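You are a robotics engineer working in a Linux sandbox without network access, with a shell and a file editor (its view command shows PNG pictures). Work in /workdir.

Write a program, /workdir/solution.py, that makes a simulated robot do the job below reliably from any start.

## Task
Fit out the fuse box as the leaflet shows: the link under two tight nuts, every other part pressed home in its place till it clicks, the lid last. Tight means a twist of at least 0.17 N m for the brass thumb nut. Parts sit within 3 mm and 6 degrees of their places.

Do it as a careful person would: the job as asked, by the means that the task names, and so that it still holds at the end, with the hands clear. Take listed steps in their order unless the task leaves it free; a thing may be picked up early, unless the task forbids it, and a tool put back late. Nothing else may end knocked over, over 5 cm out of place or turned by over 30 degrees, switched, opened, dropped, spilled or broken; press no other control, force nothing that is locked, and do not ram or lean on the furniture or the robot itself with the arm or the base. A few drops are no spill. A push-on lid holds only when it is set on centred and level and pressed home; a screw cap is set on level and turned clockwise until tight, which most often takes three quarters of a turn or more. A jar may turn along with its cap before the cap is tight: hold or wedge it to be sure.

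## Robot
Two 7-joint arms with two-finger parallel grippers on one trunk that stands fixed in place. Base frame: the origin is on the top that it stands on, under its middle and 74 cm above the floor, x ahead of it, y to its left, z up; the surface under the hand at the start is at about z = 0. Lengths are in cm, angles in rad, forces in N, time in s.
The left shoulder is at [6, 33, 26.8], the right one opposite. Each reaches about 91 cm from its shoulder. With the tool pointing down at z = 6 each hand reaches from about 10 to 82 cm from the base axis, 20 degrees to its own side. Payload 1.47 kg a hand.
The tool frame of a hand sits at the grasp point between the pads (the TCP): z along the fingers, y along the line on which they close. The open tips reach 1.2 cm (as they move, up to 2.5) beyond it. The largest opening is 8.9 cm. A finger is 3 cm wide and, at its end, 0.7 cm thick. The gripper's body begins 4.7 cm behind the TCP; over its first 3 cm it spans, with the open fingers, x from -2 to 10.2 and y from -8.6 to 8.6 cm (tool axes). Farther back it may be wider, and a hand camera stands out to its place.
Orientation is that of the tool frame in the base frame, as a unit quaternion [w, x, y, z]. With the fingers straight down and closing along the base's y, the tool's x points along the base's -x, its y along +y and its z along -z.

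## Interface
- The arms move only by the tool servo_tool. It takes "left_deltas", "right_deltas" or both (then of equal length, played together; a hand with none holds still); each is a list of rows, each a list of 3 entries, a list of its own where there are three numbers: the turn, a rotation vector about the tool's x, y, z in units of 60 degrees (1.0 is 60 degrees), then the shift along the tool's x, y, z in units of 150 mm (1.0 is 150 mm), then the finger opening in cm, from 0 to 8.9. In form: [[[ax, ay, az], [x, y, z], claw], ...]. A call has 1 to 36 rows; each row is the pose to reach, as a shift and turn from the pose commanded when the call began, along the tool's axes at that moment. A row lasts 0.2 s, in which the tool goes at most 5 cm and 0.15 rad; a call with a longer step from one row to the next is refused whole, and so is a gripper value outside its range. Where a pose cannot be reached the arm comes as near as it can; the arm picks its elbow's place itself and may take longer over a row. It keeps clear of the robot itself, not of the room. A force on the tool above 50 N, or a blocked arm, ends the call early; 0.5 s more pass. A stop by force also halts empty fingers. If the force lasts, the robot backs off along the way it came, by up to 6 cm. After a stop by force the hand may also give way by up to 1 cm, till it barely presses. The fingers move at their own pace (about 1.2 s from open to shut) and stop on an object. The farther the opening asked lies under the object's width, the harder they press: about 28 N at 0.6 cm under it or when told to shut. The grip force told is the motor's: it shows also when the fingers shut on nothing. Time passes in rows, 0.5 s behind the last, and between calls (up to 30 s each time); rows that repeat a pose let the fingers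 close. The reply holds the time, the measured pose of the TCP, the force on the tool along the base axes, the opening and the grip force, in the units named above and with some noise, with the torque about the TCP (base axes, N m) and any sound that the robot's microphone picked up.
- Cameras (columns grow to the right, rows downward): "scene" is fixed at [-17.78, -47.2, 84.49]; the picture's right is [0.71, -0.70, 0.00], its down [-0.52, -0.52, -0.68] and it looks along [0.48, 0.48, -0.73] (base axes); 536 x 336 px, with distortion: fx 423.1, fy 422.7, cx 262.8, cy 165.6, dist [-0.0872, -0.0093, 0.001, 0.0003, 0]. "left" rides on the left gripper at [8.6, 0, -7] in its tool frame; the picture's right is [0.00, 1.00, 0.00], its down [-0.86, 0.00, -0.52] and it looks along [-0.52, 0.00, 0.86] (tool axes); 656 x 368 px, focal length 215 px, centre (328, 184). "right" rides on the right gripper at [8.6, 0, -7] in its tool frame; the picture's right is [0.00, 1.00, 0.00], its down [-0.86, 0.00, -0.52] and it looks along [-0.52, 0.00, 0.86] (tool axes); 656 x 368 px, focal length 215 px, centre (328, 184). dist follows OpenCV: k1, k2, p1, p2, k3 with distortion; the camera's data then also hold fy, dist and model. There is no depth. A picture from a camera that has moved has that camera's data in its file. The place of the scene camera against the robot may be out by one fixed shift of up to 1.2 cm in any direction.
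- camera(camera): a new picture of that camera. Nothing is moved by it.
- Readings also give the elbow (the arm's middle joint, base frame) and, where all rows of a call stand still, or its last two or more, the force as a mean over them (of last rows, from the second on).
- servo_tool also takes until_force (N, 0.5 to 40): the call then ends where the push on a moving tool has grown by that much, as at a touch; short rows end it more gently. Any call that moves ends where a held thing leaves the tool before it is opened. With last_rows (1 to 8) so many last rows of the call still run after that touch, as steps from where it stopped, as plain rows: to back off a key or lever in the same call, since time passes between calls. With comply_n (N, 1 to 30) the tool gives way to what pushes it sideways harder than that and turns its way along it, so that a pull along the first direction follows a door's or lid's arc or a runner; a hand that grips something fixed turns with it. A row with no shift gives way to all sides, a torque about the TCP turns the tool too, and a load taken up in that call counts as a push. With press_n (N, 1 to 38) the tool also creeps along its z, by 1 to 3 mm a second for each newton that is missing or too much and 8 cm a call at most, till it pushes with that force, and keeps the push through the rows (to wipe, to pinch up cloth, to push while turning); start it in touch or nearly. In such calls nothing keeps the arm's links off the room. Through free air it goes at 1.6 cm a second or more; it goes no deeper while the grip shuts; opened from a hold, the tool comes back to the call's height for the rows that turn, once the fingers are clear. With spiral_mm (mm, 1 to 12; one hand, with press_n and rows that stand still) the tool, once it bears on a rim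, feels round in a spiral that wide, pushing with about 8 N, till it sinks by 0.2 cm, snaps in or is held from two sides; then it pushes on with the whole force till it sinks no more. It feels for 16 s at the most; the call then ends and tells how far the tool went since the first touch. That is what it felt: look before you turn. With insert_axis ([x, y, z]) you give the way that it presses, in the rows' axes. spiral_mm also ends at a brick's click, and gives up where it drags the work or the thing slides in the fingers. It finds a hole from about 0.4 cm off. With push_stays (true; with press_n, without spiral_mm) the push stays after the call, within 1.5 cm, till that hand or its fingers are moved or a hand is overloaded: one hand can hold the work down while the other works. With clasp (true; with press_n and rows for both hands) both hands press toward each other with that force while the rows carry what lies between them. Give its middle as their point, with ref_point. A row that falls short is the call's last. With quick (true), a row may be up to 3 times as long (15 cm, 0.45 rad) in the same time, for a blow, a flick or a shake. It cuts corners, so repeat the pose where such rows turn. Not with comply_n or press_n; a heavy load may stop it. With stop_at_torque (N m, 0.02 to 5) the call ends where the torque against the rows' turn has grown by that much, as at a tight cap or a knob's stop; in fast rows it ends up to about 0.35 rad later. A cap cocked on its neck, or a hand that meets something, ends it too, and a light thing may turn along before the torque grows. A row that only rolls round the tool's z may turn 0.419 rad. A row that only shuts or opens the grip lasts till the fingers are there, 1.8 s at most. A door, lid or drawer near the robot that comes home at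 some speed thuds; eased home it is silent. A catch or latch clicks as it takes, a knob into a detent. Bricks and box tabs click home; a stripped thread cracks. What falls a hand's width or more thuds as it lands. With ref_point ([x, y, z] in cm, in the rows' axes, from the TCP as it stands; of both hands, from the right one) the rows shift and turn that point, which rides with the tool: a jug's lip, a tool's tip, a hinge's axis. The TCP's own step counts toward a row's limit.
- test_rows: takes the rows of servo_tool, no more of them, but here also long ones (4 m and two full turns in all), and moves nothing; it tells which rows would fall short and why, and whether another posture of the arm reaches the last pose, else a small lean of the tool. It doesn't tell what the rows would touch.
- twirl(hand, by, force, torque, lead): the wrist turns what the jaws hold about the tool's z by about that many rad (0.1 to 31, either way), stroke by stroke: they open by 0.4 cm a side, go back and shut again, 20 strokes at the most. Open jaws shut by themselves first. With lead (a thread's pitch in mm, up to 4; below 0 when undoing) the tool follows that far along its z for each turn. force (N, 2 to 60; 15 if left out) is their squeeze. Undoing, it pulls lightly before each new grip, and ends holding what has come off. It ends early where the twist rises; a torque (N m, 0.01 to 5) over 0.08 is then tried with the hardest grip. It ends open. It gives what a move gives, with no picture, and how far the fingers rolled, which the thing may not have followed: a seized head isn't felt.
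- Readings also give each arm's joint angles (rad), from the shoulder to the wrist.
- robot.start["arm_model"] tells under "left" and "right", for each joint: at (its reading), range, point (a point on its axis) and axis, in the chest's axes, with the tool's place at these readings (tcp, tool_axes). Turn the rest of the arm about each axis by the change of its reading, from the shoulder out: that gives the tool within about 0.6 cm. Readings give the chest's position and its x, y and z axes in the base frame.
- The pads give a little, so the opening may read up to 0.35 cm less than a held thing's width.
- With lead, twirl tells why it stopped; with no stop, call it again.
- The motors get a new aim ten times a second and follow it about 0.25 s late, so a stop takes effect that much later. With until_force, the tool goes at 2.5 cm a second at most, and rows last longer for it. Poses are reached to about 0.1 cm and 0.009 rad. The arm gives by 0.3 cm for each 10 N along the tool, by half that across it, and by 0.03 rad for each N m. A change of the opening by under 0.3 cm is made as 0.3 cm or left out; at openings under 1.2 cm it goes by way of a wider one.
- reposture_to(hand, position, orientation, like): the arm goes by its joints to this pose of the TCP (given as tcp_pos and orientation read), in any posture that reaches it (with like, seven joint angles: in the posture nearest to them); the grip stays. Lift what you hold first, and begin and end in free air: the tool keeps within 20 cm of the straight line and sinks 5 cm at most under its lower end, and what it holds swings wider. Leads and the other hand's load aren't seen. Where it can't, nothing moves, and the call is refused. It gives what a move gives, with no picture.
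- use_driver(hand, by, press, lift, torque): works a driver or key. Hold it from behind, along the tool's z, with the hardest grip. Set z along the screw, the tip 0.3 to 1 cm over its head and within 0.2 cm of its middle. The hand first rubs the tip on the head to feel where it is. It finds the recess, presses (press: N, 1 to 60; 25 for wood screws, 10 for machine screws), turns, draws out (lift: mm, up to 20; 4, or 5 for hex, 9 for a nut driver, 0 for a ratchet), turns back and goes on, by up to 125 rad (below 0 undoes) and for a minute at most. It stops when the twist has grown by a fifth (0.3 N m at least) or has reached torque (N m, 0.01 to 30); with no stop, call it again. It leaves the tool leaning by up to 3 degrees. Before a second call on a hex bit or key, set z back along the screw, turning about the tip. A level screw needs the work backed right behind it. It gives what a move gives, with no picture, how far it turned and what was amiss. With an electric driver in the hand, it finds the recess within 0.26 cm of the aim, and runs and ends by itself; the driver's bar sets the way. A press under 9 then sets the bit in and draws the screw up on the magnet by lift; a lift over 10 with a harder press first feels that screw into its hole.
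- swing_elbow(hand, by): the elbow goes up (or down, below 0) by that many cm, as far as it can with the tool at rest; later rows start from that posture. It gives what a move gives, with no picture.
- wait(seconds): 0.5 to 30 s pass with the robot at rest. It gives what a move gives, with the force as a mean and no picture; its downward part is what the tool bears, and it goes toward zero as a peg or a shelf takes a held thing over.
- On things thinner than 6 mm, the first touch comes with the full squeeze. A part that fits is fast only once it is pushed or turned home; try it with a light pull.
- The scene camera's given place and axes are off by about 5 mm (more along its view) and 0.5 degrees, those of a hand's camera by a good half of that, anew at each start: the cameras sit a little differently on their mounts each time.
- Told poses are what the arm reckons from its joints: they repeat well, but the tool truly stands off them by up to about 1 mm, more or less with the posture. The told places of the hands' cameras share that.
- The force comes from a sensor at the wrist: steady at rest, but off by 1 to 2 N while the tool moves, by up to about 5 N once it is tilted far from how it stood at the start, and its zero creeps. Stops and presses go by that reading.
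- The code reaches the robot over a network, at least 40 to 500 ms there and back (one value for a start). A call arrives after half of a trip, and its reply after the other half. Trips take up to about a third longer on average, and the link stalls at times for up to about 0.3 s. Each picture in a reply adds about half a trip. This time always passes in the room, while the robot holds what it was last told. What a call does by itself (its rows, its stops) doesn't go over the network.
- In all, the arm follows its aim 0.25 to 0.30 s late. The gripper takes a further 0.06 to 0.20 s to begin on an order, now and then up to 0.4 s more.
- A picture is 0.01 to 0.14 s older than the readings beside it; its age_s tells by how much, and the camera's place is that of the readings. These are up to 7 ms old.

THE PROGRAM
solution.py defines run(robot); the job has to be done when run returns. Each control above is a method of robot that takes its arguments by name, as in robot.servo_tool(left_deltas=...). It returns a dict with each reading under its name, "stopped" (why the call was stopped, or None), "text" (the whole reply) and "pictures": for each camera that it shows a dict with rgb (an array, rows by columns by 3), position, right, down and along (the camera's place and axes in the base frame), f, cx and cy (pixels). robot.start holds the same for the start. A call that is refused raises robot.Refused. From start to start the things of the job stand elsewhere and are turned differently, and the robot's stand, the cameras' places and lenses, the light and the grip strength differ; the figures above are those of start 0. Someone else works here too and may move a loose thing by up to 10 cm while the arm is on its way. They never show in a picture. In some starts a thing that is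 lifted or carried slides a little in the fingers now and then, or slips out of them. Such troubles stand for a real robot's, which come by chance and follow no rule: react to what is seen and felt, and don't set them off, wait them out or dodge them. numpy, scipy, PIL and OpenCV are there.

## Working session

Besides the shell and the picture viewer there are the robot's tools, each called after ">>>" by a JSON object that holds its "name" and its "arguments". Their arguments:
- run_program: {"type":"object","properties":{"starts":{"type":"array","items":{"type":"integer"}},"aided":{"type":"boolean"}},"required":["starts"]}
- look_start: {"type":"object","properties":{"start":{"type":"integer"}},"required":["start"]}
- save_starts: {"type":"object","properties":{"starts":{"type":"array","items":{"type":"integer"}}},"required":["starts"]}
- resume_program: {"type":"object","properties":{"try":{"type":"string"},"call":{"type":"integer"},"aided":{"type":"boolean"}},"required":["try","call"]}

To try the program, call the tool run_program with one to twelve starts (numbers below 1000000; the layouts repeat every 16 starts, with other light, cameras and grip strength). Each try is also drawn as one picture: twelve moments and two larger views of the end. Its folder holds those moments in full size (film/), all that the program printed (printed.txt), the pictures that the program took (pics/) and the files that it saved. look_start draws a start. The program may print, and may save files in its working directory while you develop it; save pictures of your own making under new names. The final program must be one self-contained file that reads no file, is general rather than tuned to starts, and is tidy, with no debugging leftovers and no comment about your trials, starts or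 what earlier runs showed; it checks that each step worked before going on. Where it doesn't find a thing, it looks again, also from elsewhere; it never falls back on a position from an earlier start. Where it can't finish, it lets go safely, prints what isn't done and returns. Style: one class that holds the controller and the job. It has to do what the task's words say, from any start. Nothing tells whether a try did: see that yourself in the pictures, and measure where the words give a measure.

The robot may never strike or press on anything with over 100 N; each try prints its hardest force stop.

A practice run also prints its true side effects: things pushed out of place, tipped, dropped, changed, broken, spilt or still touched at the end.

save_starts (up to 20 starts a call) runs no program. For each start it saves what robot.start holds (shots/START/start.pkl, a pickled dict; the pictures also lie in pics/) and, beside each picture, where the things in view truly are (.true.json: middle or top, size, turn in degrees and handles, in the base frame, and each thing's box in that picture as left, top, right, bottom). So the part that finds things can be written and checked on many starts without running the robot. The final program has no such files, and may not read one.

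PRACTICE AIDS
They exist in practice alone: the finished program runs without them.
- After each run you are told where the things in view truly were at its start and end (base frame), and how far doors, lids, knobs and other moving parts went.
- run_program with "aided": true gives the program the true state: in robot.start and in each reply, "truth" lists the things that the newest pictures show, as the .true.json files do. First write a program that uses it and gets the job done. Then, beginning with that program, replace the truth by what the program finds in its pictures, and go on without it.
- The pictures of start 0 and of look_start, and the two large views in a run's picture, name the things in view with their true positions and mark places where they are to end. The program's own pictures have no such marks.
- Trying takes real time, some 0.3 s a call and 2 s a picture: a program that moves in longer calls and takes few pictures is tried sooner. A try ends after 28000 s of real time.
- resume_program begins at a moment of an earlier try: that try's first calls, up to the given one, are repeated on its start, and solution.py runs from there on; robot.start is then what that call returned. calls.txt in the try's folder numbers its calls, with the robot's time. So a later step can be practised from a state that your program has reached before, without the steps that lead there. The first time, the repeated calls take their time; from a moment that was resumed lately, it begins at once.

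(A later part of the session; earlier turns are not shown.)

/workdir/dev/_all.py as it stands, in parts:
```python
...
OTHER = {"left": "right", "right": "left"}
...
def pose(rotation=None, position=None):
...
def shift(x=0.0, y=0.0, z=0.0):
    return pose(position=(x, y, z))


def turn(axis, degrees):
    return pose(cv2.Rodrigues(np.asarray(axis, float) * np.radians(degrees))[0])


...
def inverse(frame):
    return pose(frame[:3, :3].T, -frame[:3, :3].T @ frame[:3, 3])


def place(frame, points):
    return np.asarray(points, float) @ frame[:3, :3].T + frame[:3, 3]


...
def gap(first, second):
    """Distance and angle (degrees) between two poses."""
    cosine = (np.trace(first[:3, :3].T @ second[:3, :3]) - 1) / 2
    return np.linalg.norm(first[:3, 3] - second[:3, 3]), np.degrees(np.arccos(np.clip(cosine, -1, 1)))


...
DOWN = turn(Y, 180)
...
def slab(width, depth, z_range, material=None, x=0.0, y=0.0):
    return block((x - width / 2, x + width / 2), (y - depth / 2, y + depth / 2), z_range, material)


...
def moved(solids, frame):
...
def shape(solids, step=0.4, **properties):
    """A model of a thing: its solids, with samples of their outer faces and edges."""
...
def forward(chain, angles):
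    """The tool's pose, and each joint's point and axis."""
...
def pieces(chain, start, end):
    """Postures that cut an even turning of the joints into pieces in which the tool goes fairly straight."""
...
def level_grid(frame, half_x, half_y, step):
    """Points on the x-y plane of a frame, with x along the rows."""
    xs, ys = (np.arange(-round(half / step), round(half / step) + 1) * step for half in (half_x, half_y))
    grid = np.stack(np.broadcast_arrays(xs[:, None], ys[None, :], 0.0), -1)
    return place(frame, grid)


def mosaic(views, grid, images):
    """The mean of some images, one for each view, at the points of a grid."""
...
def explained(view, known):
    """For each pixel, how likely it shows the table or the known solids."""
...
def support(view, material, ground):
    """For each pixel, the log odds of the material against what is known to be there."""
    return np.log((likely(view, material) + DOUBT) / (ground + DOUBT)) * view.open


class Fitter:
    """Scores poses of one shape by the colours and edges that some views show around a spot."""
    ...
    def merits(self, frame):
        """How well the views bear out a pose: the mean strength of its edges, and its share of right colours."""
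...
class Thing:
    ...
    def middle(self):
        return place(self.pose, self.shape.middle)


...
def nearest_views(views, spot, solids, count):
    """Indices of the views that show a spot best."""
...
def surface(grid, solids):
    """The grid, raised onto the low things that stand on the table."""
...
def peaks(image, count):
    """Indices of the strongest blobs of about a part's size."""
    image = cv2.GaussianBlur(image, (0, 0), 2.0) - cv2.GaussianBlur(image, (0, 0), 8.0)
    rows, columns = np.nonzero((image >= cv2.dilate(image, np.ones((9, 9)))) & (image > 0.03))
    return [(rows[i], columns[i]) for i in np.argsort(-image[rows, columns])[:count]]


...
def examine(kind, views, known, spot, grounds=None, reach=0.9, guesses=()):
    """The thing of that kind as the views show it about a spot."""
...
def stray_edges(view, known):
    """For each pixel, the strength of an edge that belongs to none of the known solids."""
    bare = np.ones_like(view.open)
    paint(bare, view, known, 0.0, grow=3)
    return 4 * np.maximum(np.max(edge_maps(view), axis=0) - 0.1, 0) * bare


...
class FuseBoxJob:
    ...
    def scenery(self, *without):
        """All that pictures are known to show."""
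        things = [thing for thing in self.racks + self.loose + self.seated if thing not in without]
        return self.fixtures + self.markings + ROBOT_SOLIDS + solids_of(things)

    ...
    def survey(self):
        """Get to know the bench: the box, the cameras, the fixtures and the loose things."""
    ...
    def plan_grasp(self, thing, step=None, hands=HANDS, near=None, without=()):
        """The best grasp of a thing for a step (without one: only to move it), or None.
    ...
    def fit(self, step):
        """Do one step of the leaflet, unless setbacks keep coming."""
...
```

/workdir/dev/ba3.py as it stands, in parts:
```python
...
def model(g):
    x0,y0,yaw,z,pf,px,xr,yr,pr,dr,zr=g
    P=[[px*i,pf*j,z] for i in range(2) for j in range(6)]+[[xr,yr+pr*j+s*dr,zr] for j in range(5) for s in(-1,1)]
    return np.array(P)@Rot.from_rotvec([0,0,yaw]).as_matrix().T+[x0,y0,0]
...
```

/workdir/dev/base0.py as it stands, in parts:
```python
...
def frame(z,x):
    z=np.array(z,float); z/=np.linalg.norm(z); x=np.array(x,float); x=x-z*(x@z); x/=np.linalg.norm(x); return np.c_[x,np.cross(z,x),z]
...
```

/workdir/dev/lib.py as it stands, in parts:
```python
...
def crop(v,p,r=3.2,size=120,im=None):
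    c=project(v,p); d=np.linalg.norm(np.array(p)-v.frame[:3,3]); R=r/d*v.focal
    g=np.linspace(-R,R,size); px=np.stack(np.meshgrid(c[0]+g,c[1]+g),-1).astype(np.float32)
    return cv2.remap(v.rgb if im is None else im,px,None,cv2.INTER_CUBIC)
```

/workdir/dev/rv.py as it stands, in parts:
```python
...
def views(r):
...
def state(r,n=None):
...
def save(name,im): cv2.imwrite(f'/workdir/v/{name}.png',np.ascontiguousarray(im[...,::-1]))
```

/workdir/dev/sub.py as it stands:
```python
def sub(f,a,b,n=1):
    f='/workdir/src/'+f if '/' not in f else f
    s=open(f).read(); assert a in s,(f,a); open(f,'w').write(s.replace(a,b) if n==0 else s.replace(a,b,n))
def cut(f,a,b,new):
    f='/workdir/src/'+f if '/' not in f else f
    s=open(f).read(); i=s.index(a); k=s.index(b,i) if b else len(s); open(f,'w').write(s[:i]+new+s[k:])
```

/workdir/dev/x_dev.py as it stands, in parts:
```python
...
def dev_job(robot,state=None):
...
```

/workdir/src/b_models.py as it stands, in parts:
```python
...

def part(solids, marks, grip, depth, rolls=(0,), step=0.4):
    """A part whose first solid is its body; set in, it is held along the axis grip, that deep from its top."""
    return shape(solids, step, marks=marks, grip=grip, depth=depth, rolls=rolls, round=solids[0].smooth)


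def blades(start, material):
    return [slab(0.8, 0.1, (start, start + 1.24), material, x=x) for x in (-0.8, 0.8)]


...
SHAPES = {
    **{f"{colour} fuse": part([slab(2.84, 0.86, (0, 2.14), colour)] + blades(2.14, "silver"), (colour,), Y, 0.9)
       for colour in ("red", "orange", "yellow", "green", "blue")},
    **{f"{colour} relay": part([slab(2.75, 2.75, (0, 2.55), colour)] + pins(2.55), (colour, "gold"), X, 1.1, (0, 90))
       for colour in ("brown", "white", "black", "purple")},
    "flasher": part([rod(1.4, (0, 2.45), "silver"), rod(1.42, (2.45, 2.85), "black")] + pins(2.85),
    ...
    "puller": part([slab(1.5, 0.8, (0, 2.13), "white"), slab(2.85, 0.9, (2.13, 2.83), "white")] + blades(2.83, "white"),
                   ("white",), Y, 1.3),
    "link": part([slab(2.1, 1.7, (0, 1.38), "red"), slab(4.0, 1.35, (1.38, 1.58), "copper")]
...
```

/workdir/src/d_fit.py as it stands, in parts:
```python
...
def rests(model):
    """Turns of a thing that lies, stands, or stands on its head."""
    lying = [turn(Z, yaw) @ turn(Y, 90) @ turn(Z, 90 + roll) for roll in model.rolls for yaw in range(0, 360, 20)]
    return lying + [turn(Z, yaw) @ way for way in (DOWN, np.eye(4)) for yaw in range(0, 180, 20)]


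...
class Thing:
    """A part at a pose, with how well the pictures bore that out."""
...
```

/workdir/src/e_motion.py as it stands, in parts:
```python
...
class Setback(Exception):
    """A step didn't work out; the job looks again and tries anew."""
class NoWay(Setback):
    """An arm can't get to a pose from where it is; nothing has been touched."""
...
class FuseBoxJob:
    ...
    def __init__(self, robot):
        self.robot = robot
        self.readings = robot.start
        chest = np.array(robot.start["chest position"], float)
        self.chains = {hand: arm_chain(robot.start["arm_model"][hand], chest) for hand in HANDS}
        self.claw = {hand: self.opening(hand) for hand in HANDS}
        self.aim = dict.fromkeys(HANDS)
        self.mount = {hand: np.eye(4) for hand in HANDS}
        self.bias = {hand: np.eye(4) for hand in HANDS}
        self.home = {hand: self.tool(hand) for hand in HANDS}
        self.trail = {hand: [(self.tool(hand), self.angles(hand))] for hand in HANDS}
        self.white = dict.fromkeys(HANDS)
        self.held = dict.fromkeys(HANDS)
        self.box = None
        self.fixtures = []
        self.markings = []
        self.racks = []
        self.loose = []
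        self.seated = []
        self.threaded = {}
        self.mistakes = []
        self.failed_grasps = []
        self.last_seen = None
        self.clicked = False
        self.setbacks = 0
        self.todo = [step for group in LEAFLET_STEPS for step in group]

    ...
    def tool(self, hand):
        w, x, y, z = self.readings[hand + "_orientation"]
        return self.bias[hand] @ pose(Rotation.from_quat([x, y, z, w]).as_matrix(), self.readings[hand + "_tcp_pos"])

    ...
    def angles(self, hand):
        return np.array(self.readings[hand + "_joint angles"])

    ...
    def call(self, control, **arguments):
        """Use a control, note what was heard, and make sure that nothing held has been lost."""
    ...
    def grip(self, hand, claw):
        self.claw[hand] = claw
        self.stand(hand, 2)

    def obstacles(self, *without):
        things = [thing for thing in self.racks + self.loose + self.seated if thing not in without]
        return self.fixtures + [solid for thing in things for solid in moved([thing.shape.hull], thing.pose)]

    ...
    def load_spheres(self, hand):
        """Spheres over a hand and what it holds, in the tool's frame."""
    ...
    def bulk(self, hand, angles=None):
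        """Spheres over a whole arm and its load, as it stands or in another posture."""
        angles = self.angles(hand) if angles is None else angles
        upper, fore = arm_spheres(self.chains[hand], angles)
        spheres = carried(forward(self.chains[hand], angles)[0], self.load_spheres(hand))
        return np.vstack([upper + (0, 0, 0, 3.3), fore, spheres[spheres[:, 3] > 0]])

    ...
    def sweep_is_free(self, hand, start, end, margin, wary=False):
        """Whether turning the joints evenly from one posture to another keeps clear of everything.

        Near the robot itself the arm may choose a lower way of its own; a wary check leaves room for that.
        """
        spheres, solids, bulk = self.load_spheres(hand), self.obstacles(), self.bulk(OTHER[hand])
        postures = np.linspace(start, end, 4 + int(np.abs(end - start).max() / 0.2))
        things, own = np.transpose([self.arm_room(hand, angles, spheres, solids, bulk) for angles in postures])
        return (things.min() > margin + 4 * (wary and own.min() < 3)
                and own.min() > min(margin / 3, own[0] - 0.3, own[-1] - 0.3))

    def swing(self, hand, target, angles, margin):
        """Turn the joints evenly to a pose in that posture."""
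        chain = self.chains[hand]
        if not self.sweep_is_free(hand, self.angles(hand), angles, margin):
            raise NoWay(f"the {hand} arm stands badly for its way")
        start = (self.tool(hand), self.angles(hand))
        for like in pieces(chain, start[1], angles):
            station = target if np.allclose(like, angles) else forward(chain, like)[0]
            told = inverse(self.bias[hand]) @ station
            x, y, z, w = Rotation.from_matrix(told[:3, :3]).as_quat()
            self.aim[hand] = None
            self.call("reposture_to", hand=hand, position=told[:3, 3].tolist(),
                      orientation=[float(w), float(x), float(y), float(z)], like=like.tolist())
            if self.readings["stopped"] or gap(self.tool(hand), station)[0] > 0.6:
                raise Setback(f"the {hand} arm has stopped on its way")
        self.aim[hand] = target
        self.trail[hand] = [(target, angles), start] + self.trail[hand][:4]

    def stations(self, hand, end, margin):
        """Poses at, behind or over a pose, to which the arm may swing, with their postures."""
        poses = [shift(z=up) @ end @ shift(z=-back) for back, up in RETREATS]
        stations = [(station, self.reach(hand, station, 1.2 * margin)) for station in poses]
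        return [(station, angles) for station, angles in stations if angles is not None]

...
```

```bash
cd /workdir && cat > /tmp/e.py <<'E'
from sub import sub,cut
cut('e_motion.py','''    def swing(self, hand, target, angles, margin):''','''    def stations(self''','''    def reposture(self, hand, target, angles):
        """Go by the joints to a pose in that posture; tells whether the hand has got there."""
        told = inverse(self.bias[hand]) @ target
        x, y, z, w = Rotation.from_matrix(told[:3, :3]).as_quat()
        self.aim[hand] = None
        self.call("reposture_to", hand=hand, position=told[:3, 3].tolist(),
                  orientation=[float(w), float(x), float(y), float(z)], like=angles.tolist())
        return not self.readings["stopped"] and gap(self.tool(hand), target)[0] <= 0.6

    def swing(self, hand, target, angles, margin):
        """Turn the joints evenly to a pose; an arm that is stopped goes back, and later swings shun that spot."""
        chain = self.chains[hand]
        if not self.sweep_is_free(hand, self.angles(hand), angles, margin):
            raise NoWay(f"the {hand} arm stands badly for its way")
        start = (self.tool(hand), self.angles(hand))
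        for like in pieces(chain, start[1], angles):
            before = (self.tool(hand), self.angles(hand))
            if not self.reposture(hand, target if np.allclose(like, angles) else forward(chain, like)[0], like):
                self.bumps = self.bumps[-3:] + moved([slab(6, 6, (-3, 3))], shift(*self.tool(hand)[:3, 3]))
                with contextlib.suppress(NoWay):
                    self.reposture(hand, *before)
                raise Setback(f"the {hand} arm has stopped on its way")
        self.aim[hand] = target
        self.trail[hand] = [(target, angles), start] + self.trail[hand][:4]

''')
sub('e_motion.py','''        spheres, solids, bulk = self.load_spheres(hand), self.obstacles(), self.bulk(OTHER[hand])
        postures = np.linspace''','''        spheres, solids, bulk = self.load_spheres(hand), self.obstacles() + self.bumps, self.bulk(OTHER[hand])
        postures = np.linspace''')
sub('e_motion.py','''        self.markings = []
''','''        self.markings = []
        self.bumps = []
''')
sub('b_models.py','''def part(solids, marks, grip, depth, rolls=(0,), step=0.4):
    """A part whose first solid is its body; set in, it is held along the axis grip, that deep from its top."""
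    return shape(solids, step, marks=marks, grip=grip, depth=depth, rolls=rolls, round=solids[0].smooth)
''','''def part(solids, marks, grip, depth, rolls=(0,), leans=(), step=0.4):
    """A part whose first solid is its body; set in, it is held along the axis grip, that deep from its top.

    Rolls are the turns about its own axis with which it may lie; leans are its slopes when it rests on its edge.
    """
    return shape(solids, step, marks=marks, grip=grip, depth=depth, rolls=rolls, leans=leans, round=solids[0].smooth)
''')
sub('b_models.py','''blades(2.14, "silver"), (colour,), Y, 0.9)
       for colour in ("red", "orange", "yellow", "green", "blue")},''','''blades(2.14, "silver"), (colour,), Y, 0.9,
                              leans=(0,)) for colour in ("red", "orange", "yellow", "green", "blue")},''')
sub('b_models.py','''("white",), Y, 1.3),''','''("white",), Y, 1.3, leans=(17,)),''')
sub('d_fit.py','''    """Turns of a thing that lies, stands, or stands on its head."""
    lying = [turn(Z, yaw) @ turn(Y, 90) @ turn(Z, 90 + roll) for roll in model.rolls for yaw in range(0, 360, 20)]
    return lying + [turn(Z, yaw) @ way for way in (DOWN, np.eye(4)) for yaw in range(0, 180, 20)]
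''','''    """Turns of a thing that lies, rests on its edge, stands, or stands on its head."""
    lying = [turn(Y, 90) @ turn(Z, 90 + roll) for roll in model.rolls] + [turn(Y, 90 - lean) for lean in model.leans]
    return ([turn(Z, yaw) @ way for way in lying for yaw in range(0, 360, 20)]
            + [turn(Z, yaw) @ way for way in (DOWN, np.eye(4)) for yaw in range(0, 180, 20)])
''')
E
./py /tmp/e.py; cat > dev/x_e1.py <<'E'


def run(robot):
    j=dev_job(robot)
    j.survey(); j.save()
    step=[s for s in j.todo if s.kind=='puller'][0]
    j.fit(step)
    j.robot.camera(camera='left')
    print(step in j.todo)
E
cat > /tmp/a.py <<'E'
from rv import *
for run in ('044_start97','038_start81'):
    j=state(run,80); j.bumps=[]
    step=[s for s in j.todo if s.kind=='puller'][0]
    t=[t for t in j.loose if t.kind=='puller'][0]
    g=j.plan_grasp(t,step); print(t.middle,t.pose[2,:3],g.hand,g.use,g.cost,g.tool.round(2))
    for yaw in range(0,360,45):
      for lean,kind in((17,'puller'),(0,'red fuse')):
        step=[s for s in j.todo if s.kind==kind][0]
        T=turn(Z,yaw)@turn(Y,90-lean); T=shift(37.5,28,-place(T,SHAPES[kind].corners)[:,2].min())@T
        e=Thing(kind,T); g=j.plan_grasp(e,step)
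        print(yaw,kind,g and (g.hand,g.use,round(g.cost,1),round(g.width,2),g.grip[:3,2].round(2),g.grip[:3,3].round(2)))
E
./mk; ./py /tmp/a.py
```

```text
2340 solution.py
[ 18.429 -25.915   2.473] [-0.  0. -1.] right move 16.62305683120825 [[  0.86  -0.06  -0.5   18.85]
 [ -0.05  -1.     0.03 -25.94]
 [ -0.5    0.    -0.87   4.68]
 [  0.     0.     0.     1.  ]]
0 puller ('left', 'move', np.float64(13.4), np.float64(4.07), array([1., 0., 0.]), array([-2.13, -0.5 ,  2.04]))
0 red fuse ('left', 'move', np.float64(10.8), np.float64(3.38), array([0.91, 0.41, 0.  ]), array([-1.54, -0.14,  1.69]))
45 puller ('left', 'pass', np.float64(2.3), np.float64(0.9), array([ 1.  ,  0.  , -0.09]), array([-1.24,  0.  ,  3.18]))
45 red fuse ('left', 'pass', np.float64(1.2), np.float64(0.86), array([ 1.,  0., -0.]), array([-1.18,  0.  ,  2.57]))
90 puller ('left', 'pass', np.float64(2.3), np.float64(0.9), array([ 1.  ,  0.  , -0.09]), array([-1.24,  0.  ,  3.18]))
90 red fuse ('left', 'pass', np.float64(1.2), np.float64(0.86), array([ 1.,  0., -0.]), array([-1.18,  0.  ,  2.57]))
135 puller ('left', 'pass', np.float64(2.3), np.float64(0.9), array([ 1.  ,  0.  , -0.09]), array([-1.24,  0.  ,  3.18]))
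135 red fuse ('left', 'pass', np.float64(1.2), np.float64(0.86), array([ 1.,  0., -0.]), array([-1.18,  0.  ,  2.57]))
180 puller ('right', 'pass', np.float64(4.3), np.float64(0.9), array([ 1.  ,  0.  , -0.09]), array([-1.24,  0.  ,  3.18]))
180 red fuse ('left', 'pass', np.float64(1.2), np.float64(0.86), array([ 1.,  0., -0.]), array([-1.18,  0.  ,  2.57]))
225 puller ('left', 'pass', np.float64(2.3), np.float64(0.9), array([ 1.  ,  0.  , -0.09]), array([-1.24,  0.  ,  3.18]))
225 red fuse ('left', 'pass', np.float64(1.2), np.float64(0.86), array([ 1.,  0., -0.]), array([-1.18,  0.  ,  2.57]))
270 puller ('left', 'pass', np.float64(2.3), np.float64(0.9), array([ 1.  ,  0.  , -0.09]), array([-1.24,  0.  ,  3.18]))
270 red fuse ('left', 'pass', np.float64(1.2), np.float64(0.86), array([ 1.,  0., -0.]), array([-1.18,  0.  ,  2.57]))
315 puller ('left', 'pass', np.float64(2.3), np.float64(0.9), array([ 1.  ,  0.  , -0.09]), array([-1.24,  0.  ,  3.18]))
315 red fuse ('left', 'pass', np.float64(1.2), np.float64(0.86), array([ 1.,  0., -0.]), array([-1.18,  0.  ,  2.57]))
[ 18.37  -25.982   2.657] [-0.  0. -1.] right move 11.29956629266771 [[ -0.02  -1.    -0.02  18.38]
 [ -0.81   0.03  -0.59 -25.44]
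 [  0.59  -0.    -0.81   4.66]
 [  0.     0.     0.     1.  ]]
0 puller ('left', 'move', np.float64(13.4), np.float64(4.07), array([1., 0., 0.]), array([-2.13, -0.5 ,  2.04]))
0 red fuse ('left', 'move', np.float64(10.8), np.float64(3.38), array([0.91, 0.41, 0.  ]), array([-1.54, -0.14,  1.69]))
45 puller ('left', 'pass', np.float64(2.3), np.float64(0.9), array([ 1.  ,  0.  , -0.09]), array([-1.24,  0.  ,  3.18]))
45 red fuse ('left', 'pass', np.float64(1.2), np.float64(0.86), array([ 1.,  0., -0.]), array([-1.18,  0.  ,  2.57]))
90 puller ('left', 'pass', np.float64(2.3), np.float64(0.9), array([ 1.  ,  0.  , -0.09]), array([-1.24,  0.  ,  3.18]))
90 red fuse ('left', 'pass', np.float64(1.2), np.float64(0.86), array([ 1.,  0., -0.]), array([-1.18,  0.  ,  2.57]))
135 puller ('left', 'pass', np.float64(2.3), np.float64(0.9), array([ 1.  ,  0.  , -0.09]), array([-1.24,  0.  ,  3.18]))
135 red fuse ('left', 'pass', np.float64(1.2), np.float64(0.86), array([ 1.,  0., -0.]), array([-1.18,  0.  ,  2.57]))
180 puller ('right', 'pass', np.float64(4.3), np.float64(0.9), array([ 1.  ,  0.  , -0.09]), array([-1.24,  0.  ,  3.18]))
180 red fuse ('left', 'pass', np.float64(1.2), np.float64(0.86), array([ 1.,  0., -0.]), array([-1.18,  0.  ,  2.57]))
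225 puller ('left', 'pass', np.float64(2.3), np.float64(0.9), array([ 1.  ,  0.  , -0.09]), array([-1.24,  0.  ,  3.18]))
225 red fuse ('left', 'pass', np.float64(1.2), np.float64(0.86), array([ 1.,  0., -0.]), array([-1.18,  0.  ,  2.57]))
270 puller ('left', 'pass', np.float64(2.3), np.float64(0.9), array([ 1.  ,  0.  , -0.09]), array([-1.24,  0.  ,  3.18]))
270 red fuse ('left', 'pass', np.float64(1.2), np.float64(0.86), array([ 1.,  0., -0.]), array([-1.18,  0.  ,  2.57]))
315 puller ('left', 'pass', np.float64(2.3), np.float64(0.9), array([ 1.  ,  0.  , -0.09]), array([-1.24,  0.  ,  3.18]))
315 red fuse ('left', 'pass', np.float64(1.2), np.float64(0.86), array([ 1.,  0., -0.]), array([-1.18,  0.  ,  2.57]))
```

```bash
cd /workdir && ./mk dev/x_dev.py dev/x_e1.py
```

```text
2416 solution.py
```

>>> {"name": "run_program", "arguments": {"starts": [145,17,97,129], "aided": true}}

```text
start 145: the program ran to its end; ended at 265 s after 114 calls; force stops 0; side effects: none; picture: runs/056_start145/film.png
truly, at the start (base frame, cm): copper link middle [3.9, 19.7, 0.8], turned -163.0 degrees; brown relay middle [32.5, -5.5, 2.0], turned -90.0 degrees; white relay middle [24.0, 21.8, 1.6], turned 70.0 degrees; round flasher middle [4.8, -17.6, 1.4], turned 14.0 degrees; black relay middle [37.8, 8.8, 1.4], turned -41.0 degrees; purple relay middle [30.3, -36.7, 1.4], turned -45.0 degrees; red fuse middle [2.6, -9.0, 0.5], turned 88.0 degrees; yellow fuse middle [6.4, -23.4, 0.5], turned 78.0 degrees; green fuse middle [28.4, -10.5, 0.5], turned -34.0 degrees; blue fuse middle [48.2, -34.1, 0.5], turned -98.0 degrees; orange fuse middle [13.9, -0.4, 0.5], turned 118.0 degrees; green fuse middle [19.1, -32.5, 0.5], turned 136.0 degrees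; orange fuse middle [42.7, -24.5, 0.5], turned -71.0 degrees; yellow fuse middle [11.4, -9.4, 0.5], turned 131.0 degrees; red fuse middle [36.6, 2.5, 0.5], turned -152.0 degrees; blue fuse middle [28.4, -22.0, 0.5], turned -174.0 degrees
truly, at the end (base frame, cm): copper link middle [3.9, 19.7, 0.8], turned -163.0 degrees; brass thumb nut middle [19.7, 41.0, 0.8], turned 87.0 degrees; brass thumb nut middle [20.0, 30.6, 0.8], turned -83.0 degrees; brown relay middle [32.5, -5.5, 2.0], turned -90.0 degrees; white relay middle [24.0, 21.8, 1.6], turned 70.0 degrees; round flasher middle [4.8, -17.6, 1.4], turned 14.0 degrees; black relay middle [37.8, 8.8, 1.4], turned -41.0 degrees; purple relay middle [30.3, -36.7, 1.4], turned -45.0 degrees; red fuse middle [2.6, -9.0, 0.5], turned 88.0 degrees; yellow fuse middle [6.4, -23.4, 0.5], turned 78.0 degrees; green fuse middle [28.4, -10.5, 0.5], turned -34.0 degrees; blue fuse middle [48.2, -34.1, 0.5], turned -98.0 degrees; orange fuse middle [13.9, -0.4, 0.5], turned 118.0 degrees; green fuse middle [19.1, -32.5, 0.5], turned 136.0 degrees; orange fuse middle [42.7, -24.5, 0.5], turned -71.0 degrees; yellow fuse middle [11.4, -9.4, 0.5], turned 131.0 degrees
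False

start 17: the program ran to its end; ended at 824 s after 343 calls; force stops 0; side effects: none; picture: runs/056_start17/film.png
truly, at the start (base frame, cm): copper link middle [3.9, 19.7, 0.8], turned -163.0 degrees; brass thumb nut middle [19.7, 41.0, 0.8], turned 87.0 degrees; brass thumb nut middle [20.0, 30.6, 0.8], turned -83.0 degrees; brown relay middle [32.5, -5.5, 2.0], turned -90.0 degrees; white relay middle [24.0, 21.8, 1.6], turned 70.0 degrees; round flasher middle [4.8, -17.6, 1.4], turned 14.0 degrees; black relay middle [37.8, 8.8, 1.4], turned -41.0 degrees; purple relay middle [30.3, -36.7, 1.4], turned -45.0 degrees; red fuse middle [2.6, -9.0, 0.5], turned 88.0 degrees; yellow fuse middle [6.4, -23.4, 0.5], turned 78.0 degrees; green fuse middle [28.4, -10.5, 0.5], turned -34.0 degrees; blue fuse middle [48.2, -34.1, 0.5], turned -98.0 degrees; orange fuse middle [13.9, -0.4, 0.5], turned 118.0 degrees; green fuse middle [19.1, -32.5, 0.5], turned 136.0 degrees; orange fuse middle [42.7, -24.5, 0.5], turned -71.0 degrees; yellow fuse middle [11.4, -9.4, 0.5], turned 131.0 degrees
truly, at the end (base frame, cm): copper link middle [3.9, 19.7, 0.8], turned -163.0 degrees; brass thumb nut middle [19.7, 41.0, 0.8], turned 87.0 degrees; brass thumb nut middle [20.0, 30.6, 0.8], turned -83.0 degrees; brown relay middle [32.5, -5.5, 2.0], turned -90.0 degrees; white relay middle [24.0, 21.8, 1.6], turned 70.0 degrees; round flasher middle [4.8, -17.6, 1.4], turned 14.0 degrees; black relay middle [37.8, 8.8, 1.4], turned -41.0 degrees; purple relay middle [30.3, -36.7, 1.4], turned -45.0 degrees; red fuse middle [2.6, -9.0, 0.5], turned 88.0 degrees; yellow fuse middle [6.4, -23.4, 0.5], turned 78.0 degrees; green fuse middle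 [28.4, -10.5, 0.5], turned -34.0 degrees; blue fuse middle [48.2, -34.1, 0.5], turned -98.0 degrees; orange fuse middle [13.9, -0.4, 0.5], turned 118.0 degrees; green fuse middle [19.1, -32.5, 0.5], turned 136.0 degrees; orange fuse middle [42.7, -24.5, 0.5], turned -71.0 degrees; yellow fuse middle [11.4, -9.4, 0.5], turned 131.0 degrees
Setback: the puller isn't where it was seen.
Setback: no puller is to be seen.
Setback: no puller is to be seen.
Setback: the puller isn't where it was seen.
Setback: no puller is to be seen.
Setback: no puller is to be seen.
Setback: no puller is to be seen.
Setback: no puller is to be seen.
False

start 97: the program ran to its end; ended at 294 s after 116 calls; force stops 0; side effects: none; picture: runs/056_start97/film.png
truly, at the start (base frame, cm): copper link middle [3.9, 19.7, 0.8], turned -163.0 degrees; brown relay middle [32.5, -5.5, 2.0], turned -90.0 degrees; white relay middle [24.0, 21.8, 1.6], turned 70.0 degrees; round flasher middle [4.8, -17.6, 1.4], turned 14.0 degrees; black relay middle [37.8, 8.8, 1.4], turned -41.0 degrees; purple relay middle [30.3, -36.7, 1.4], turned -45.0 degrees; red fuse middle [2.6, -9.0, 0.5], turned 88.0 degrees; yellow fuse middle [6.4, -23.4, 0.5], turned 78.0 degrees; green fuse middle [28.4, -10.5, 0.5], turned -34.0 degrees; blue fuse middle [48.2, -34.1, 0.5], turned -98.0 degrees; orange fuse middle [42.7, -24.5, 0.5], turned -71.0 degrees; yellow fuse middle [11.4, -9.4, 0.5], turned 131.0 degrees; red fuse middle [36.6, 2.5, 0.5], turned -152.0 degrees; blue fuse middle [28.4, -22.0, 0.5], turned -174.0 degrees; fuse puller middle [18.4, -26.0, 2.7], turned -90.0 degrees; fuse box lid middle [35.2, 47.4, 3.4], turned -44.0 degrees
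truly, at the end (base frame, cm): copper link middle [3.9, 19.7, 0.8], turned -163.0 degrees; brass thumb nut middle [19.7, 41.0, 0.8], turned 87.0 degrees; brass thumb nut middle [20.0, 30.6, 0.8], turned -83.0 degrees; brown relay middle [32.5, -5.5, 2.0], turned -90.0 degrees; white relay middle [24.0, 21.8, 1.6], turned 70.0 degrees; round flasher middle [4.8, -17.6, 1.4], turned 14.0 degrees; black relay middle [37.8, 8.8, 1.4], turned -41.0 degrees; purple relay middle [30.3, -36.7, 1.4], turned -45.0 degrees; red fuse middle [2.6, -9.0, 0.5], turned 88.0 degrees; yellow fuse middle [6.4, -23.4, 0.5], turned 78.0 degrees; green fuse middle [28.4, -10.5, 0.5], turned -34.0 degrees; blue fuse middle [48.2, -34.1, 0.5], turned -98.0 degrees; orange fuse middle [13.9, -0.4, 0.5], turned 118.0 degrees; green fuse middle [19.2, -32.5, 0.5], turned 136.0 degrees; orange fuse middle [42.7, -24.5, 0.5], turned -71.0 degrees; yellow fuse middle [11.4, -9.4, 0.5], turned 131.0 degrees
False

start 129: the program ran to its end; ended at 283 s after 123 calls; force stops 0; side effects: none; picture: runs/056_start129/film.png
truly, at the start (base frame, cm): copper link middle [3.9, 19.7, 0.8], turned -163.0 degrees; brass thumb nut middle [19.7, 41.0, 0.8], turned 87.0 degrees; brass thumb nut middle [20.0, 30.6, 0.8], turned -83.0 degrees; brown relay middle [32.5, -5.5, 2.0], turned -90.0 degrees; white relay middle [24.0, 21.8, 1.6], turned 70.0 degrees; round flasher middle [4.8, -17.6, 1.4], turned 14.0 degrees; black relay middle [37.8, 8.8, 1.4], turned -41.0 degrees; purple relay middle [30.3, -36.7, 1.4], turned -45.0 degrees; red fuse middle [2.6, -9.0, 0.5], turned 88.0 degrees; yellow fuse middle [6.4, -23.4, 0.5], turned 78.0 degrees; green fuse middle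 [28.4, -10.5, 0.5], turned -34.0 degrees; blue fuse middle [48.2, -34.1, 0.5], turned -98.0 degrees; orange fuse middle [13.9, -0.4, 0.5], turned 118.0 degrees; green fuse middle [19.1, -32.5, 0.5], turned 136.0 degrees; orange fuse middle [42.7, -24.5, 0.5], turned -71.0 degrees; yellow fuse middle [11.4, -9.4, 0.5], turned 131.0 degrees
truly, at the end (base frame, cm): copper link middle [3.9, 19.7, 0.8], turned -163.0 degrees; brass thumb nut middle [19.7, 41.0, 0.8], turned 87.0 degrees; brass thumb nut middle [20.0, 30.6, 0.8], turned -83.0 degrees; brown relay middle [32.5, -5.5, 2.0], turned -90.0 degrees; white relay middle [24.0, 21.8, 1.6], turned 70.0 degrees; round flasher middle [4.8, -17.6, 1.4], turned 14.0 degrees; black relay middle [37.8, 8.8, 1.4], turned -41.0 degrees; purple relay middle [30.3, -36.7, 1.4], turned -45.0 degrees; red fuse middle [2.6, -9.0, 0.5], turned 88.0 degrees; yellow fuse middle [6.4, -23.4, 0.5], turned 78.0 degrees; green fuse middle [28.4, -10.5, 0.5], turned -34.0 degrees; blue fuse middle [48.2, -34.1, 0.5], turned -98.0 degrees; orange fuse middle [13.9, -0.4, 0.5], turned 118.0 degrees; green fuse middle [19.1, -32.5, 0.5], turned 136.0 degrees; orange fuse middle [42.7, -24.5, 0.5], turned -71.0 degrees; yellow fuse middle [11.4, -9.4, 0.5], turned 131.0 degrees
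False
```

```bash
cd /workdir && for s in 145 97 129 17; do echo == $s; cut -c1-190 runs/056_start$s/log.txt; done
```

```text
== 145
[53 t104] spotted 20 missing 0
[53 t104] survey [24.98  8.    0.03] missing []
[60 t147] review puller puller 0.16 0.18 [ 18.32 -25.96   2.52] [ 0.01 -0.01 -1.  ]
[63 t155] review puller puller 0.13 0.09 [ 18.33 -25.98   2.53] [ 0.   -0.01 -1.  ]
[63 t155] grasp puller right move 16.70 2.10 [ 18.47 -25.96   4.74] [-0.5   0.   -0.87]
[67 t168] closed 0.92 [-0.1 -0.2  0.3] 28.00
[71 t177] aside puller [34.97 28.06  4.14] [ 0.  0. -1.] [ 1.02 29.86]
[82 t200] review puller puller 0.20 0.21 [39.15 28.05  1.42] [-0.96 -0.01  0.29]
[84 t208] review puller puller 0.21 0.23 [39.15 28.05  1.43] [-0.95 -0.02  0.3 ]
[84 t208] grasp puller left pass 2.30 2.10 [38.41 27.92  2.9 ] [-0.21 -0.01 -0.98]
[87 t217] closed 0.92 [ 0.1 -0.7 -0.1] 27.80
[94 t232] held puller 26.74 25.93 [0.3  0.24] [-0.12 -0.    0.08] [-0.   -0.09 -0.  ] ('err', [-8.43, -0.11, -10.09], 90)
[97 t238] closed 0.88 [-1.2  0.2  0.8] 28.00
[107 t254] held puller 15.71 12.63 [0.23 0.48] [ 0.07 -0.06 -0.15] [ 0.   -1.31 -0.  ] ('err', [-11.22, -2.35, -7.06], 90)
[108 t256] lower 6 1.78 [0.1 0.4 0.2] None None
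[109 t258] lower 5 0.62 [-0.1  0.3  0.1] None None
[110 t260] press 14 {} [25.18  4.75  7.49] [-1.1 -0.5 12.2] snap
[110 t260] gate -0.04
[111 t262] press 1 {'comply_n': 1} [25.19  4.74  7.49] [-0.4 -0.1  3.9] None
[111 t262] pressed -0.04 True
== 97
[54 t122] spotted 20 missing 0
[54 t122] survey [25.01  7.99  0.  ] missing []
[61 t165] review puller puller 0.10 0.08 [ 18.47 -26.07   2.51] [-0.03 -0.02 -1.  ]
[61 t165] grasp puller right move 16.65 2.10 [ 18.58 -26.03   4.72] [-0.5  -0.02 -0.87]
[65 t178] closed 0.88 [ 0.  -0.4  2.2] 28.00
[69 t188] aside puller [35.17 28.07  4.02] [ 0.  0. -1.] [ 1.07 31.52]
[80 t213] review puller puller 0.14 0.15 [38.38 28.01  1.4 ] [-0.95 -0.04  0.3 ]
[82 t222] review puller puller 0.13 0.12 [38.38 27.96  1.3 ] [-0.96 -0.03  0.28]
[82 t222] grasp puller left pass 3.13 2.10 [37.67 27.9   2.91] [-0.21  0.02 -0.98]
[86 t235] closed 0.92 [-0.2 -0.3  0.2] 27.80
[95 t253] held puller 20.94 13.97 [0.18 0.31] [-1.33 -0.01  0.87] [ 0.  -0.6  0. ] ('err', [-1.39, 0.06, 0.96], 72)
[98 t260] closed 0.88 [-1.4 -0.8  0.6] 27.60
[109 t280] held puller 16.49 14.90 [0.2  0.45] [0.01 0.04 0.06] [-0.   -3.37 -0.  ] ('err', [-11.27, -2.2, -6.9], 90)
[110 t283] lower 6 1.84 [-0.2  0.2  0.2] None None
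[111 t286] lower 5 0.59 [0.5 0.3 0.1] None None
[112 t288] press 14 {} [25.36  4.83  7.75] [-0.4 -2.3 14. ] snap
[112 t288] gate 0.13
[113 t290] press 1 {'comply_n': 1} [25.35  4.82  7.76] [-0.5  0.2  3.5] None
[113 t290] pressed 0.14 True
== 129
[40 t72] REFUSED reposture_to it found no way there; nothing moved right [22.017933532470998, 20.970957171989348, 25.85805747977561]
[57 t120] spotted 20 missing 0
[57 t120] survey [24.96  7.93 -0.01] missing []
[64 t164] review puller puller 0.18 0.16 [ 18.35 -26.01   2.58] [-0. -0. -1.]
[64 t164] grasp puller right move 11.82 4.05 [ 18.35 -25.74   4.64] [-0.01 -0.59 -0.81]
[68 t175] closed 2.92 [0.1 0.4 2. ] 28.30
[74 t187] aside puller [35.98 25.94  4.89] [ 0.    0.81 -0.59] [4.44 0.16]
[87 t216] review puller puller 0.19 0.19 [35.87 28.61  0.45] [-0.  1. -0.]
[90 t222] review puller puller 0.19 0.21 [35.89 28.61  0.45] [-0.  1. -0.]
[90 t222] grasp puller left pass 1.93 4.05 [36.72 29.07  2.59] [ 0. -0. -1.]
[93 t232] closed 2.88 [-0.2 -0.1  0.6] 28.00
[101 t244] held puller 35.92 23.79 [0.24 0.61] [-0.14  0.05  0.16] [ 0.   -0.26  0.  ] ('err', [-8.04, -0.05, -10.26], 90)
[104 t251] closed 0.88 [0.7 1.3 1. ] 27.40
[114 t267] held puller 20.04 14.60 [0.24 0.43] [ 0.12 -0.03 -0.02] [-0.   -1.87  0.  ] ('err', [-7.04, -10.28, -5.45], 99)
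[115 t270] lower 6 1.75 [ 0.6 -0.2  0.4] None None
[116 t272] lower 5 0.62 [ 0.3 -0.2  0.3] None None
[117 t274] press 14 {} [25.16  4.74  7.85] [-0.7 -1.  13.1] None
[117 t274] gate 0.27
[118 t277] press 28 {} [25.16  4.72  7.75] [ 0.6 -2.  28. ] snap
[119 t279] press 1 {'comply_n': 1} [25.18  4.72  7.75] [2.4 1.5 1.3] None
[119 t279] pressed 0.16 True
== 17
[53 t115] spotted 20 missing 0
[53 t115] survey [25.    8.06  0.02] missing []
[60 t159] review puller puller 0.13 0.17 [ 18.45 -25.93   2.55] [ 0.05  0.   -1.  ]
[63 t169] review puller puller 0.11 0.07 [ 18.45 -25.95   2.55] [ 0.04  0.01 -1.  ]
[63 t169] grasp puller right move 16.62 2.10 [ 18.81 -25.94   4.71] [-0.5  -0.01 -0.87]
[66 t181] closed 0.86 [-0.4 -0.8 -0.3] 24.50
[70 t190] aside puller [35.11 28.07  3.98] [ 0.  0. -1.] [ 1.1  32.45]
[81 t212] review puller puller 0.05 0.11 [35.11 27.37  3.13] [-0.94 -0.04  0.34]
[81 t212] SETBACK the puller isn't where it was seen
[87 t230] spotted [] missing 1
[112 t283] spotted [] missing 1
[112 t283] SETBACK no puller is to be seen
[141 t356] spotted [] missing 1
[141 t356] SETBACK no puller is to be seen
[161 t406] spotted [('puller', [42.0, -32.1, 2.3], np.float64(0.1))] missing 0
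[168 t424] review puller flasher 0.05 0.01 [ 39.39 -32.91   6.56] [-0.32  0.68  0.66]
[168 t424] SETBACK the puller isn't where it was seen
[175 t435] spotted [] missing 1
[203 t500] spotted [] missing 1
[203 t500] SETBACK no puller is to be seen
[228 t559] spotted [] missing 1
[228 t559] SETBACK no puller is to be seen
[253 t616] spotted [] missing 1
[253 t616] SETBACK no puller is to be seen
[281 t691] spotted [] missing 1
[281 t691] SETBACK no puller is to be seen
[302 t742] spotted [('puller', [38.8, 27.8, 1.4], np.float64(0.12))] missing 0
[309 t756] review puller puller 0.12 0.15 [38.85 27.81  1.26] [-0.96  0.    0.28]
[309 t756] grasp puller left pass 2.79 2.10 [38.14 27.74  2.86] [-0.21 -0.02 -0.98]
[313 t767] closed 0.94 [0.4 0.2 0.2] 24.60
[322 t785] held puller 28.67 19.33 [0.21 0.33] [-0.13 -0.   -0.09] [ 0.    0.79 -0.  ] ('err', [-9.05, -1.68, -7.2], 90)
[325 t792] closed 0.86 [-2.  -2.1 -0.6] 25.30
[336 t811] held puller 12.11 7.51 [0.17 0.49] [-0.16  0.01  0.04] [-0.   -1.85  0.  ] ('err', [-7.35, -10.27, -5.4], 99)
[337 t814] lower 6 1.80 [-0.5 -1.2  0. ] None None
[338 t816] lower 5 0.64 [ 0.1 -0.3 -0.3] None stopped in row 7 
[339 t818] press 14 {} [25.48  4.85  7.74] [-0.7 -1.4 12.7] snap
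[339 t818] gate 0.00
[340 t821] press 1 {'comply_n': 1} [25.47  4.86  7.75] [-1.1 -1.9  3.4] None
[340 t821] pressed 0.01 True
```

```bash
cd /workdir && ./mk && cat > /tmp/a.py <<'E'
from rv import *
import _all
run='056_start17'
j=state(run,60); vs=views(run); j.loose=[t for t in j.loose if t.kind!='puller']
P=np.array([38.85,27.81,1.35])
groups=[(72,81),(82,87),(88,112),(113,141),(142,161),(176,203),(204,228),(229,253),(254,281),(282,302)]
known=j.scenery(); ims=[]
x,y=j.box[:2,3]
for a,b in groups:
    sel=[v for v in vs if a<=v.n<=b]
    grid=level_grid(shift((x + 35) / 2, y), (x + 41) / 2, 58, 0.4) if len(sel)>4 else level_grid(shift(35,28), 26, 26, 0.4)
    spots=surface(grid,known)+0.9*Z
    grounds=[explained(v,known) for v in sel]
    m1=mosaic(sel,spots,[np.maximum(support(v,'white',g),0) for v,g in zip(sel,grounds)])
    m2=mosaic(sel,spots,[stray_edges(v,known) for v in sel])
    ranks=[]
    for m in (m1,m2):
        pk=peaks(m,40); d=[np.linalg.norm(spots[i][:2]-P[:2]) for i in pk]
        ranks.append([(k,round(x,1)) for k,x in enumerate(d) if x<3])
    ch=nearest_views(sel,P,known,4)
    t=examine('puller',[sel[i] for i in ch],known,P*(1,1,0)+0.9*Z,None,1.5) if len(ch)>1 else None
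    print(a,b,len(sel),ranks,[round(np.linalg.norm(sel[i].frame[:3,3]-P)) for i in ch],t and (t.middle.round(1),t.pose[2,:3].round(2),round(t.merit,3),np.round(Fitter(t.shape,[sel[i] for i in ch],known,P).merits(t.pose),2)))
    row=[crop(sel[i],P,4,150) for i in ch]; row+= [row[0]*0]*(4-len(row))
    i0=np.unravel_index(np.linalg.norm(spots[...,:2]-P[:2],axis=-1).argmin(),spots.shape[:2])
    for m in (m1,m2):
        c=np.pad(m,25)[i0[0]:i0[0]+50,i0[1]:i0[1]+50]; row.append(cv2.resize((np.clip(c,0,1)*255).astype(np.uint8),(150,150))[...,None].repeat(3,2))
    ims.append(np.hstack(row))
save('a',np.vstack([np.hstack(ims[i:i+2]) for i in range(0,len(ims),2)]))
E
time ./py /tmp/a.py; grep -n "def mosaic" -A22 src/c_views.py
```

```text
2340 solution.py
72 81 2 [[], [(2, np.float64(0.6))]] [18, 23] (array([39. , 27.9,  1.2]), array([-0.95,  0.  ,  0.3 ]), np.float64(0.099), array([0.13, 0.77]))
82 87 3 [[], [(3, np.float64(1.4))]] [27, 29] (array([38.8, 27.9,  1.4]), array([-0.95,  0.02,  0.32]), np.float64(0.118), array([0.14, 0.83]))
88 112 9 [[], [(3, np.float64(1.0))]] [35, 35, 42, 55] (array([38.9, 27.8,  1.3]), array([-0.96,  0.02,  0.27]), np.float64(0.078), array([0.1 , 0.79]))
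113 141 10 [[], [(0, np.float64(2.0))]] [28, 28] (array([38.9, 27.8,  1.5]), array([-0.95, -0.02,  0.31]), np.float64(0.143), array([0.18, 0.81]))
142 161 9 [[], [(2, np.float64(1.6)), (3, np.float64(0.5))]] [28, 31, 32, 41] (array([38.8, 27.9,  1.4]), array([-0.96, -0.04,  0.29]), np.float64(0.1), array([0.13, 0.79]))
176 203 10 [[], [(0, np.float64(2.0))]] [28, 28] (array([38.9, 27.8,  1.5]), array([-0.95, -0.01,  0.31]), np.float64(0.133), array([0.17, 0.78]))
204 228 9 [[], [(3, np.float64(1.0)), (4, np.float64(1.7))]] [35, 35, 42, 55] (array([38.9, 27.8,  1.4]), array([-0.96,  0.01,  0.27]), np.float64(0.074), array([0.1 , 0.77]))
229 253 9 [[(10, np.float64(2.8))], [(0, np.float64(1.3))]] [44, 55] (array([39.1, 27.4,  1.3]), array([-0.09,  1.  , -0.02]), np.float64(0.066), array([0.08, 0.81]))
254 281 10 [[], [(0, np.float64(0.7))]] [23, 39, 42] (array([38.9, 27.8,  1.3]), array([-0.96,  0.03,  0.28]), np.float64(0.129), array([0.16, 0.82]))
282 302 9 [[], [(2, np.float64(2.0)), (3, np.float64(1.0))]] [26, 51] (array([38.8, 27.8,  1.4]), array([-0.95, -0.02,  0.31]), np.float64(0.119), array([0.15, 0.81]))
74:def mosaic(views, grid, images):
75-    """The mean of some images, one for each view, at the points of a grid."""
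76-    total, count = 0.0, 1e-3
77-    for view, image in zip(views, images):
78-        pixels = project(view, grid)
79-        total = total + lookup(image * view.open, pixels)
80-        count = count + lookup(view.open, pixels)
81-    return (total / count).astype(np.float32)
82-
83-
84-def slot_distance(points, half_length):
85-    """How far points lie outside the gold frame of a slot at the origin."""
86-    return np.maximum(np.abs(points[..., 0]) - half_length, np.abs(points[..., 1]) - 0.2)
87-
88-
89-def correlate(image, pattern, noise):
90-    """Normalised correlation that stays low where the image is flatter than the noise."""
91-    pattern = (pattern - pattern.mean()).astype(np.float32)
92-    flat = np.full_like(pattern, 1 / pattern.size)
93-    mean, square = (cv2.matchTemplate(power, flat, cv2.TM_CCORR) for power in (image, image ** 2))
94-    spread = np.sqrt(np.maximum(square - mean ** 2, 0) + noise ** 2)
95-    return cv2.matchTemplate(image, pattern, cv2.TM_CCORR) / (spread * pattern.std() * pattern.size)
96-
real	0m24.714s
user	0m23.965s
sys	0m0.444s
```

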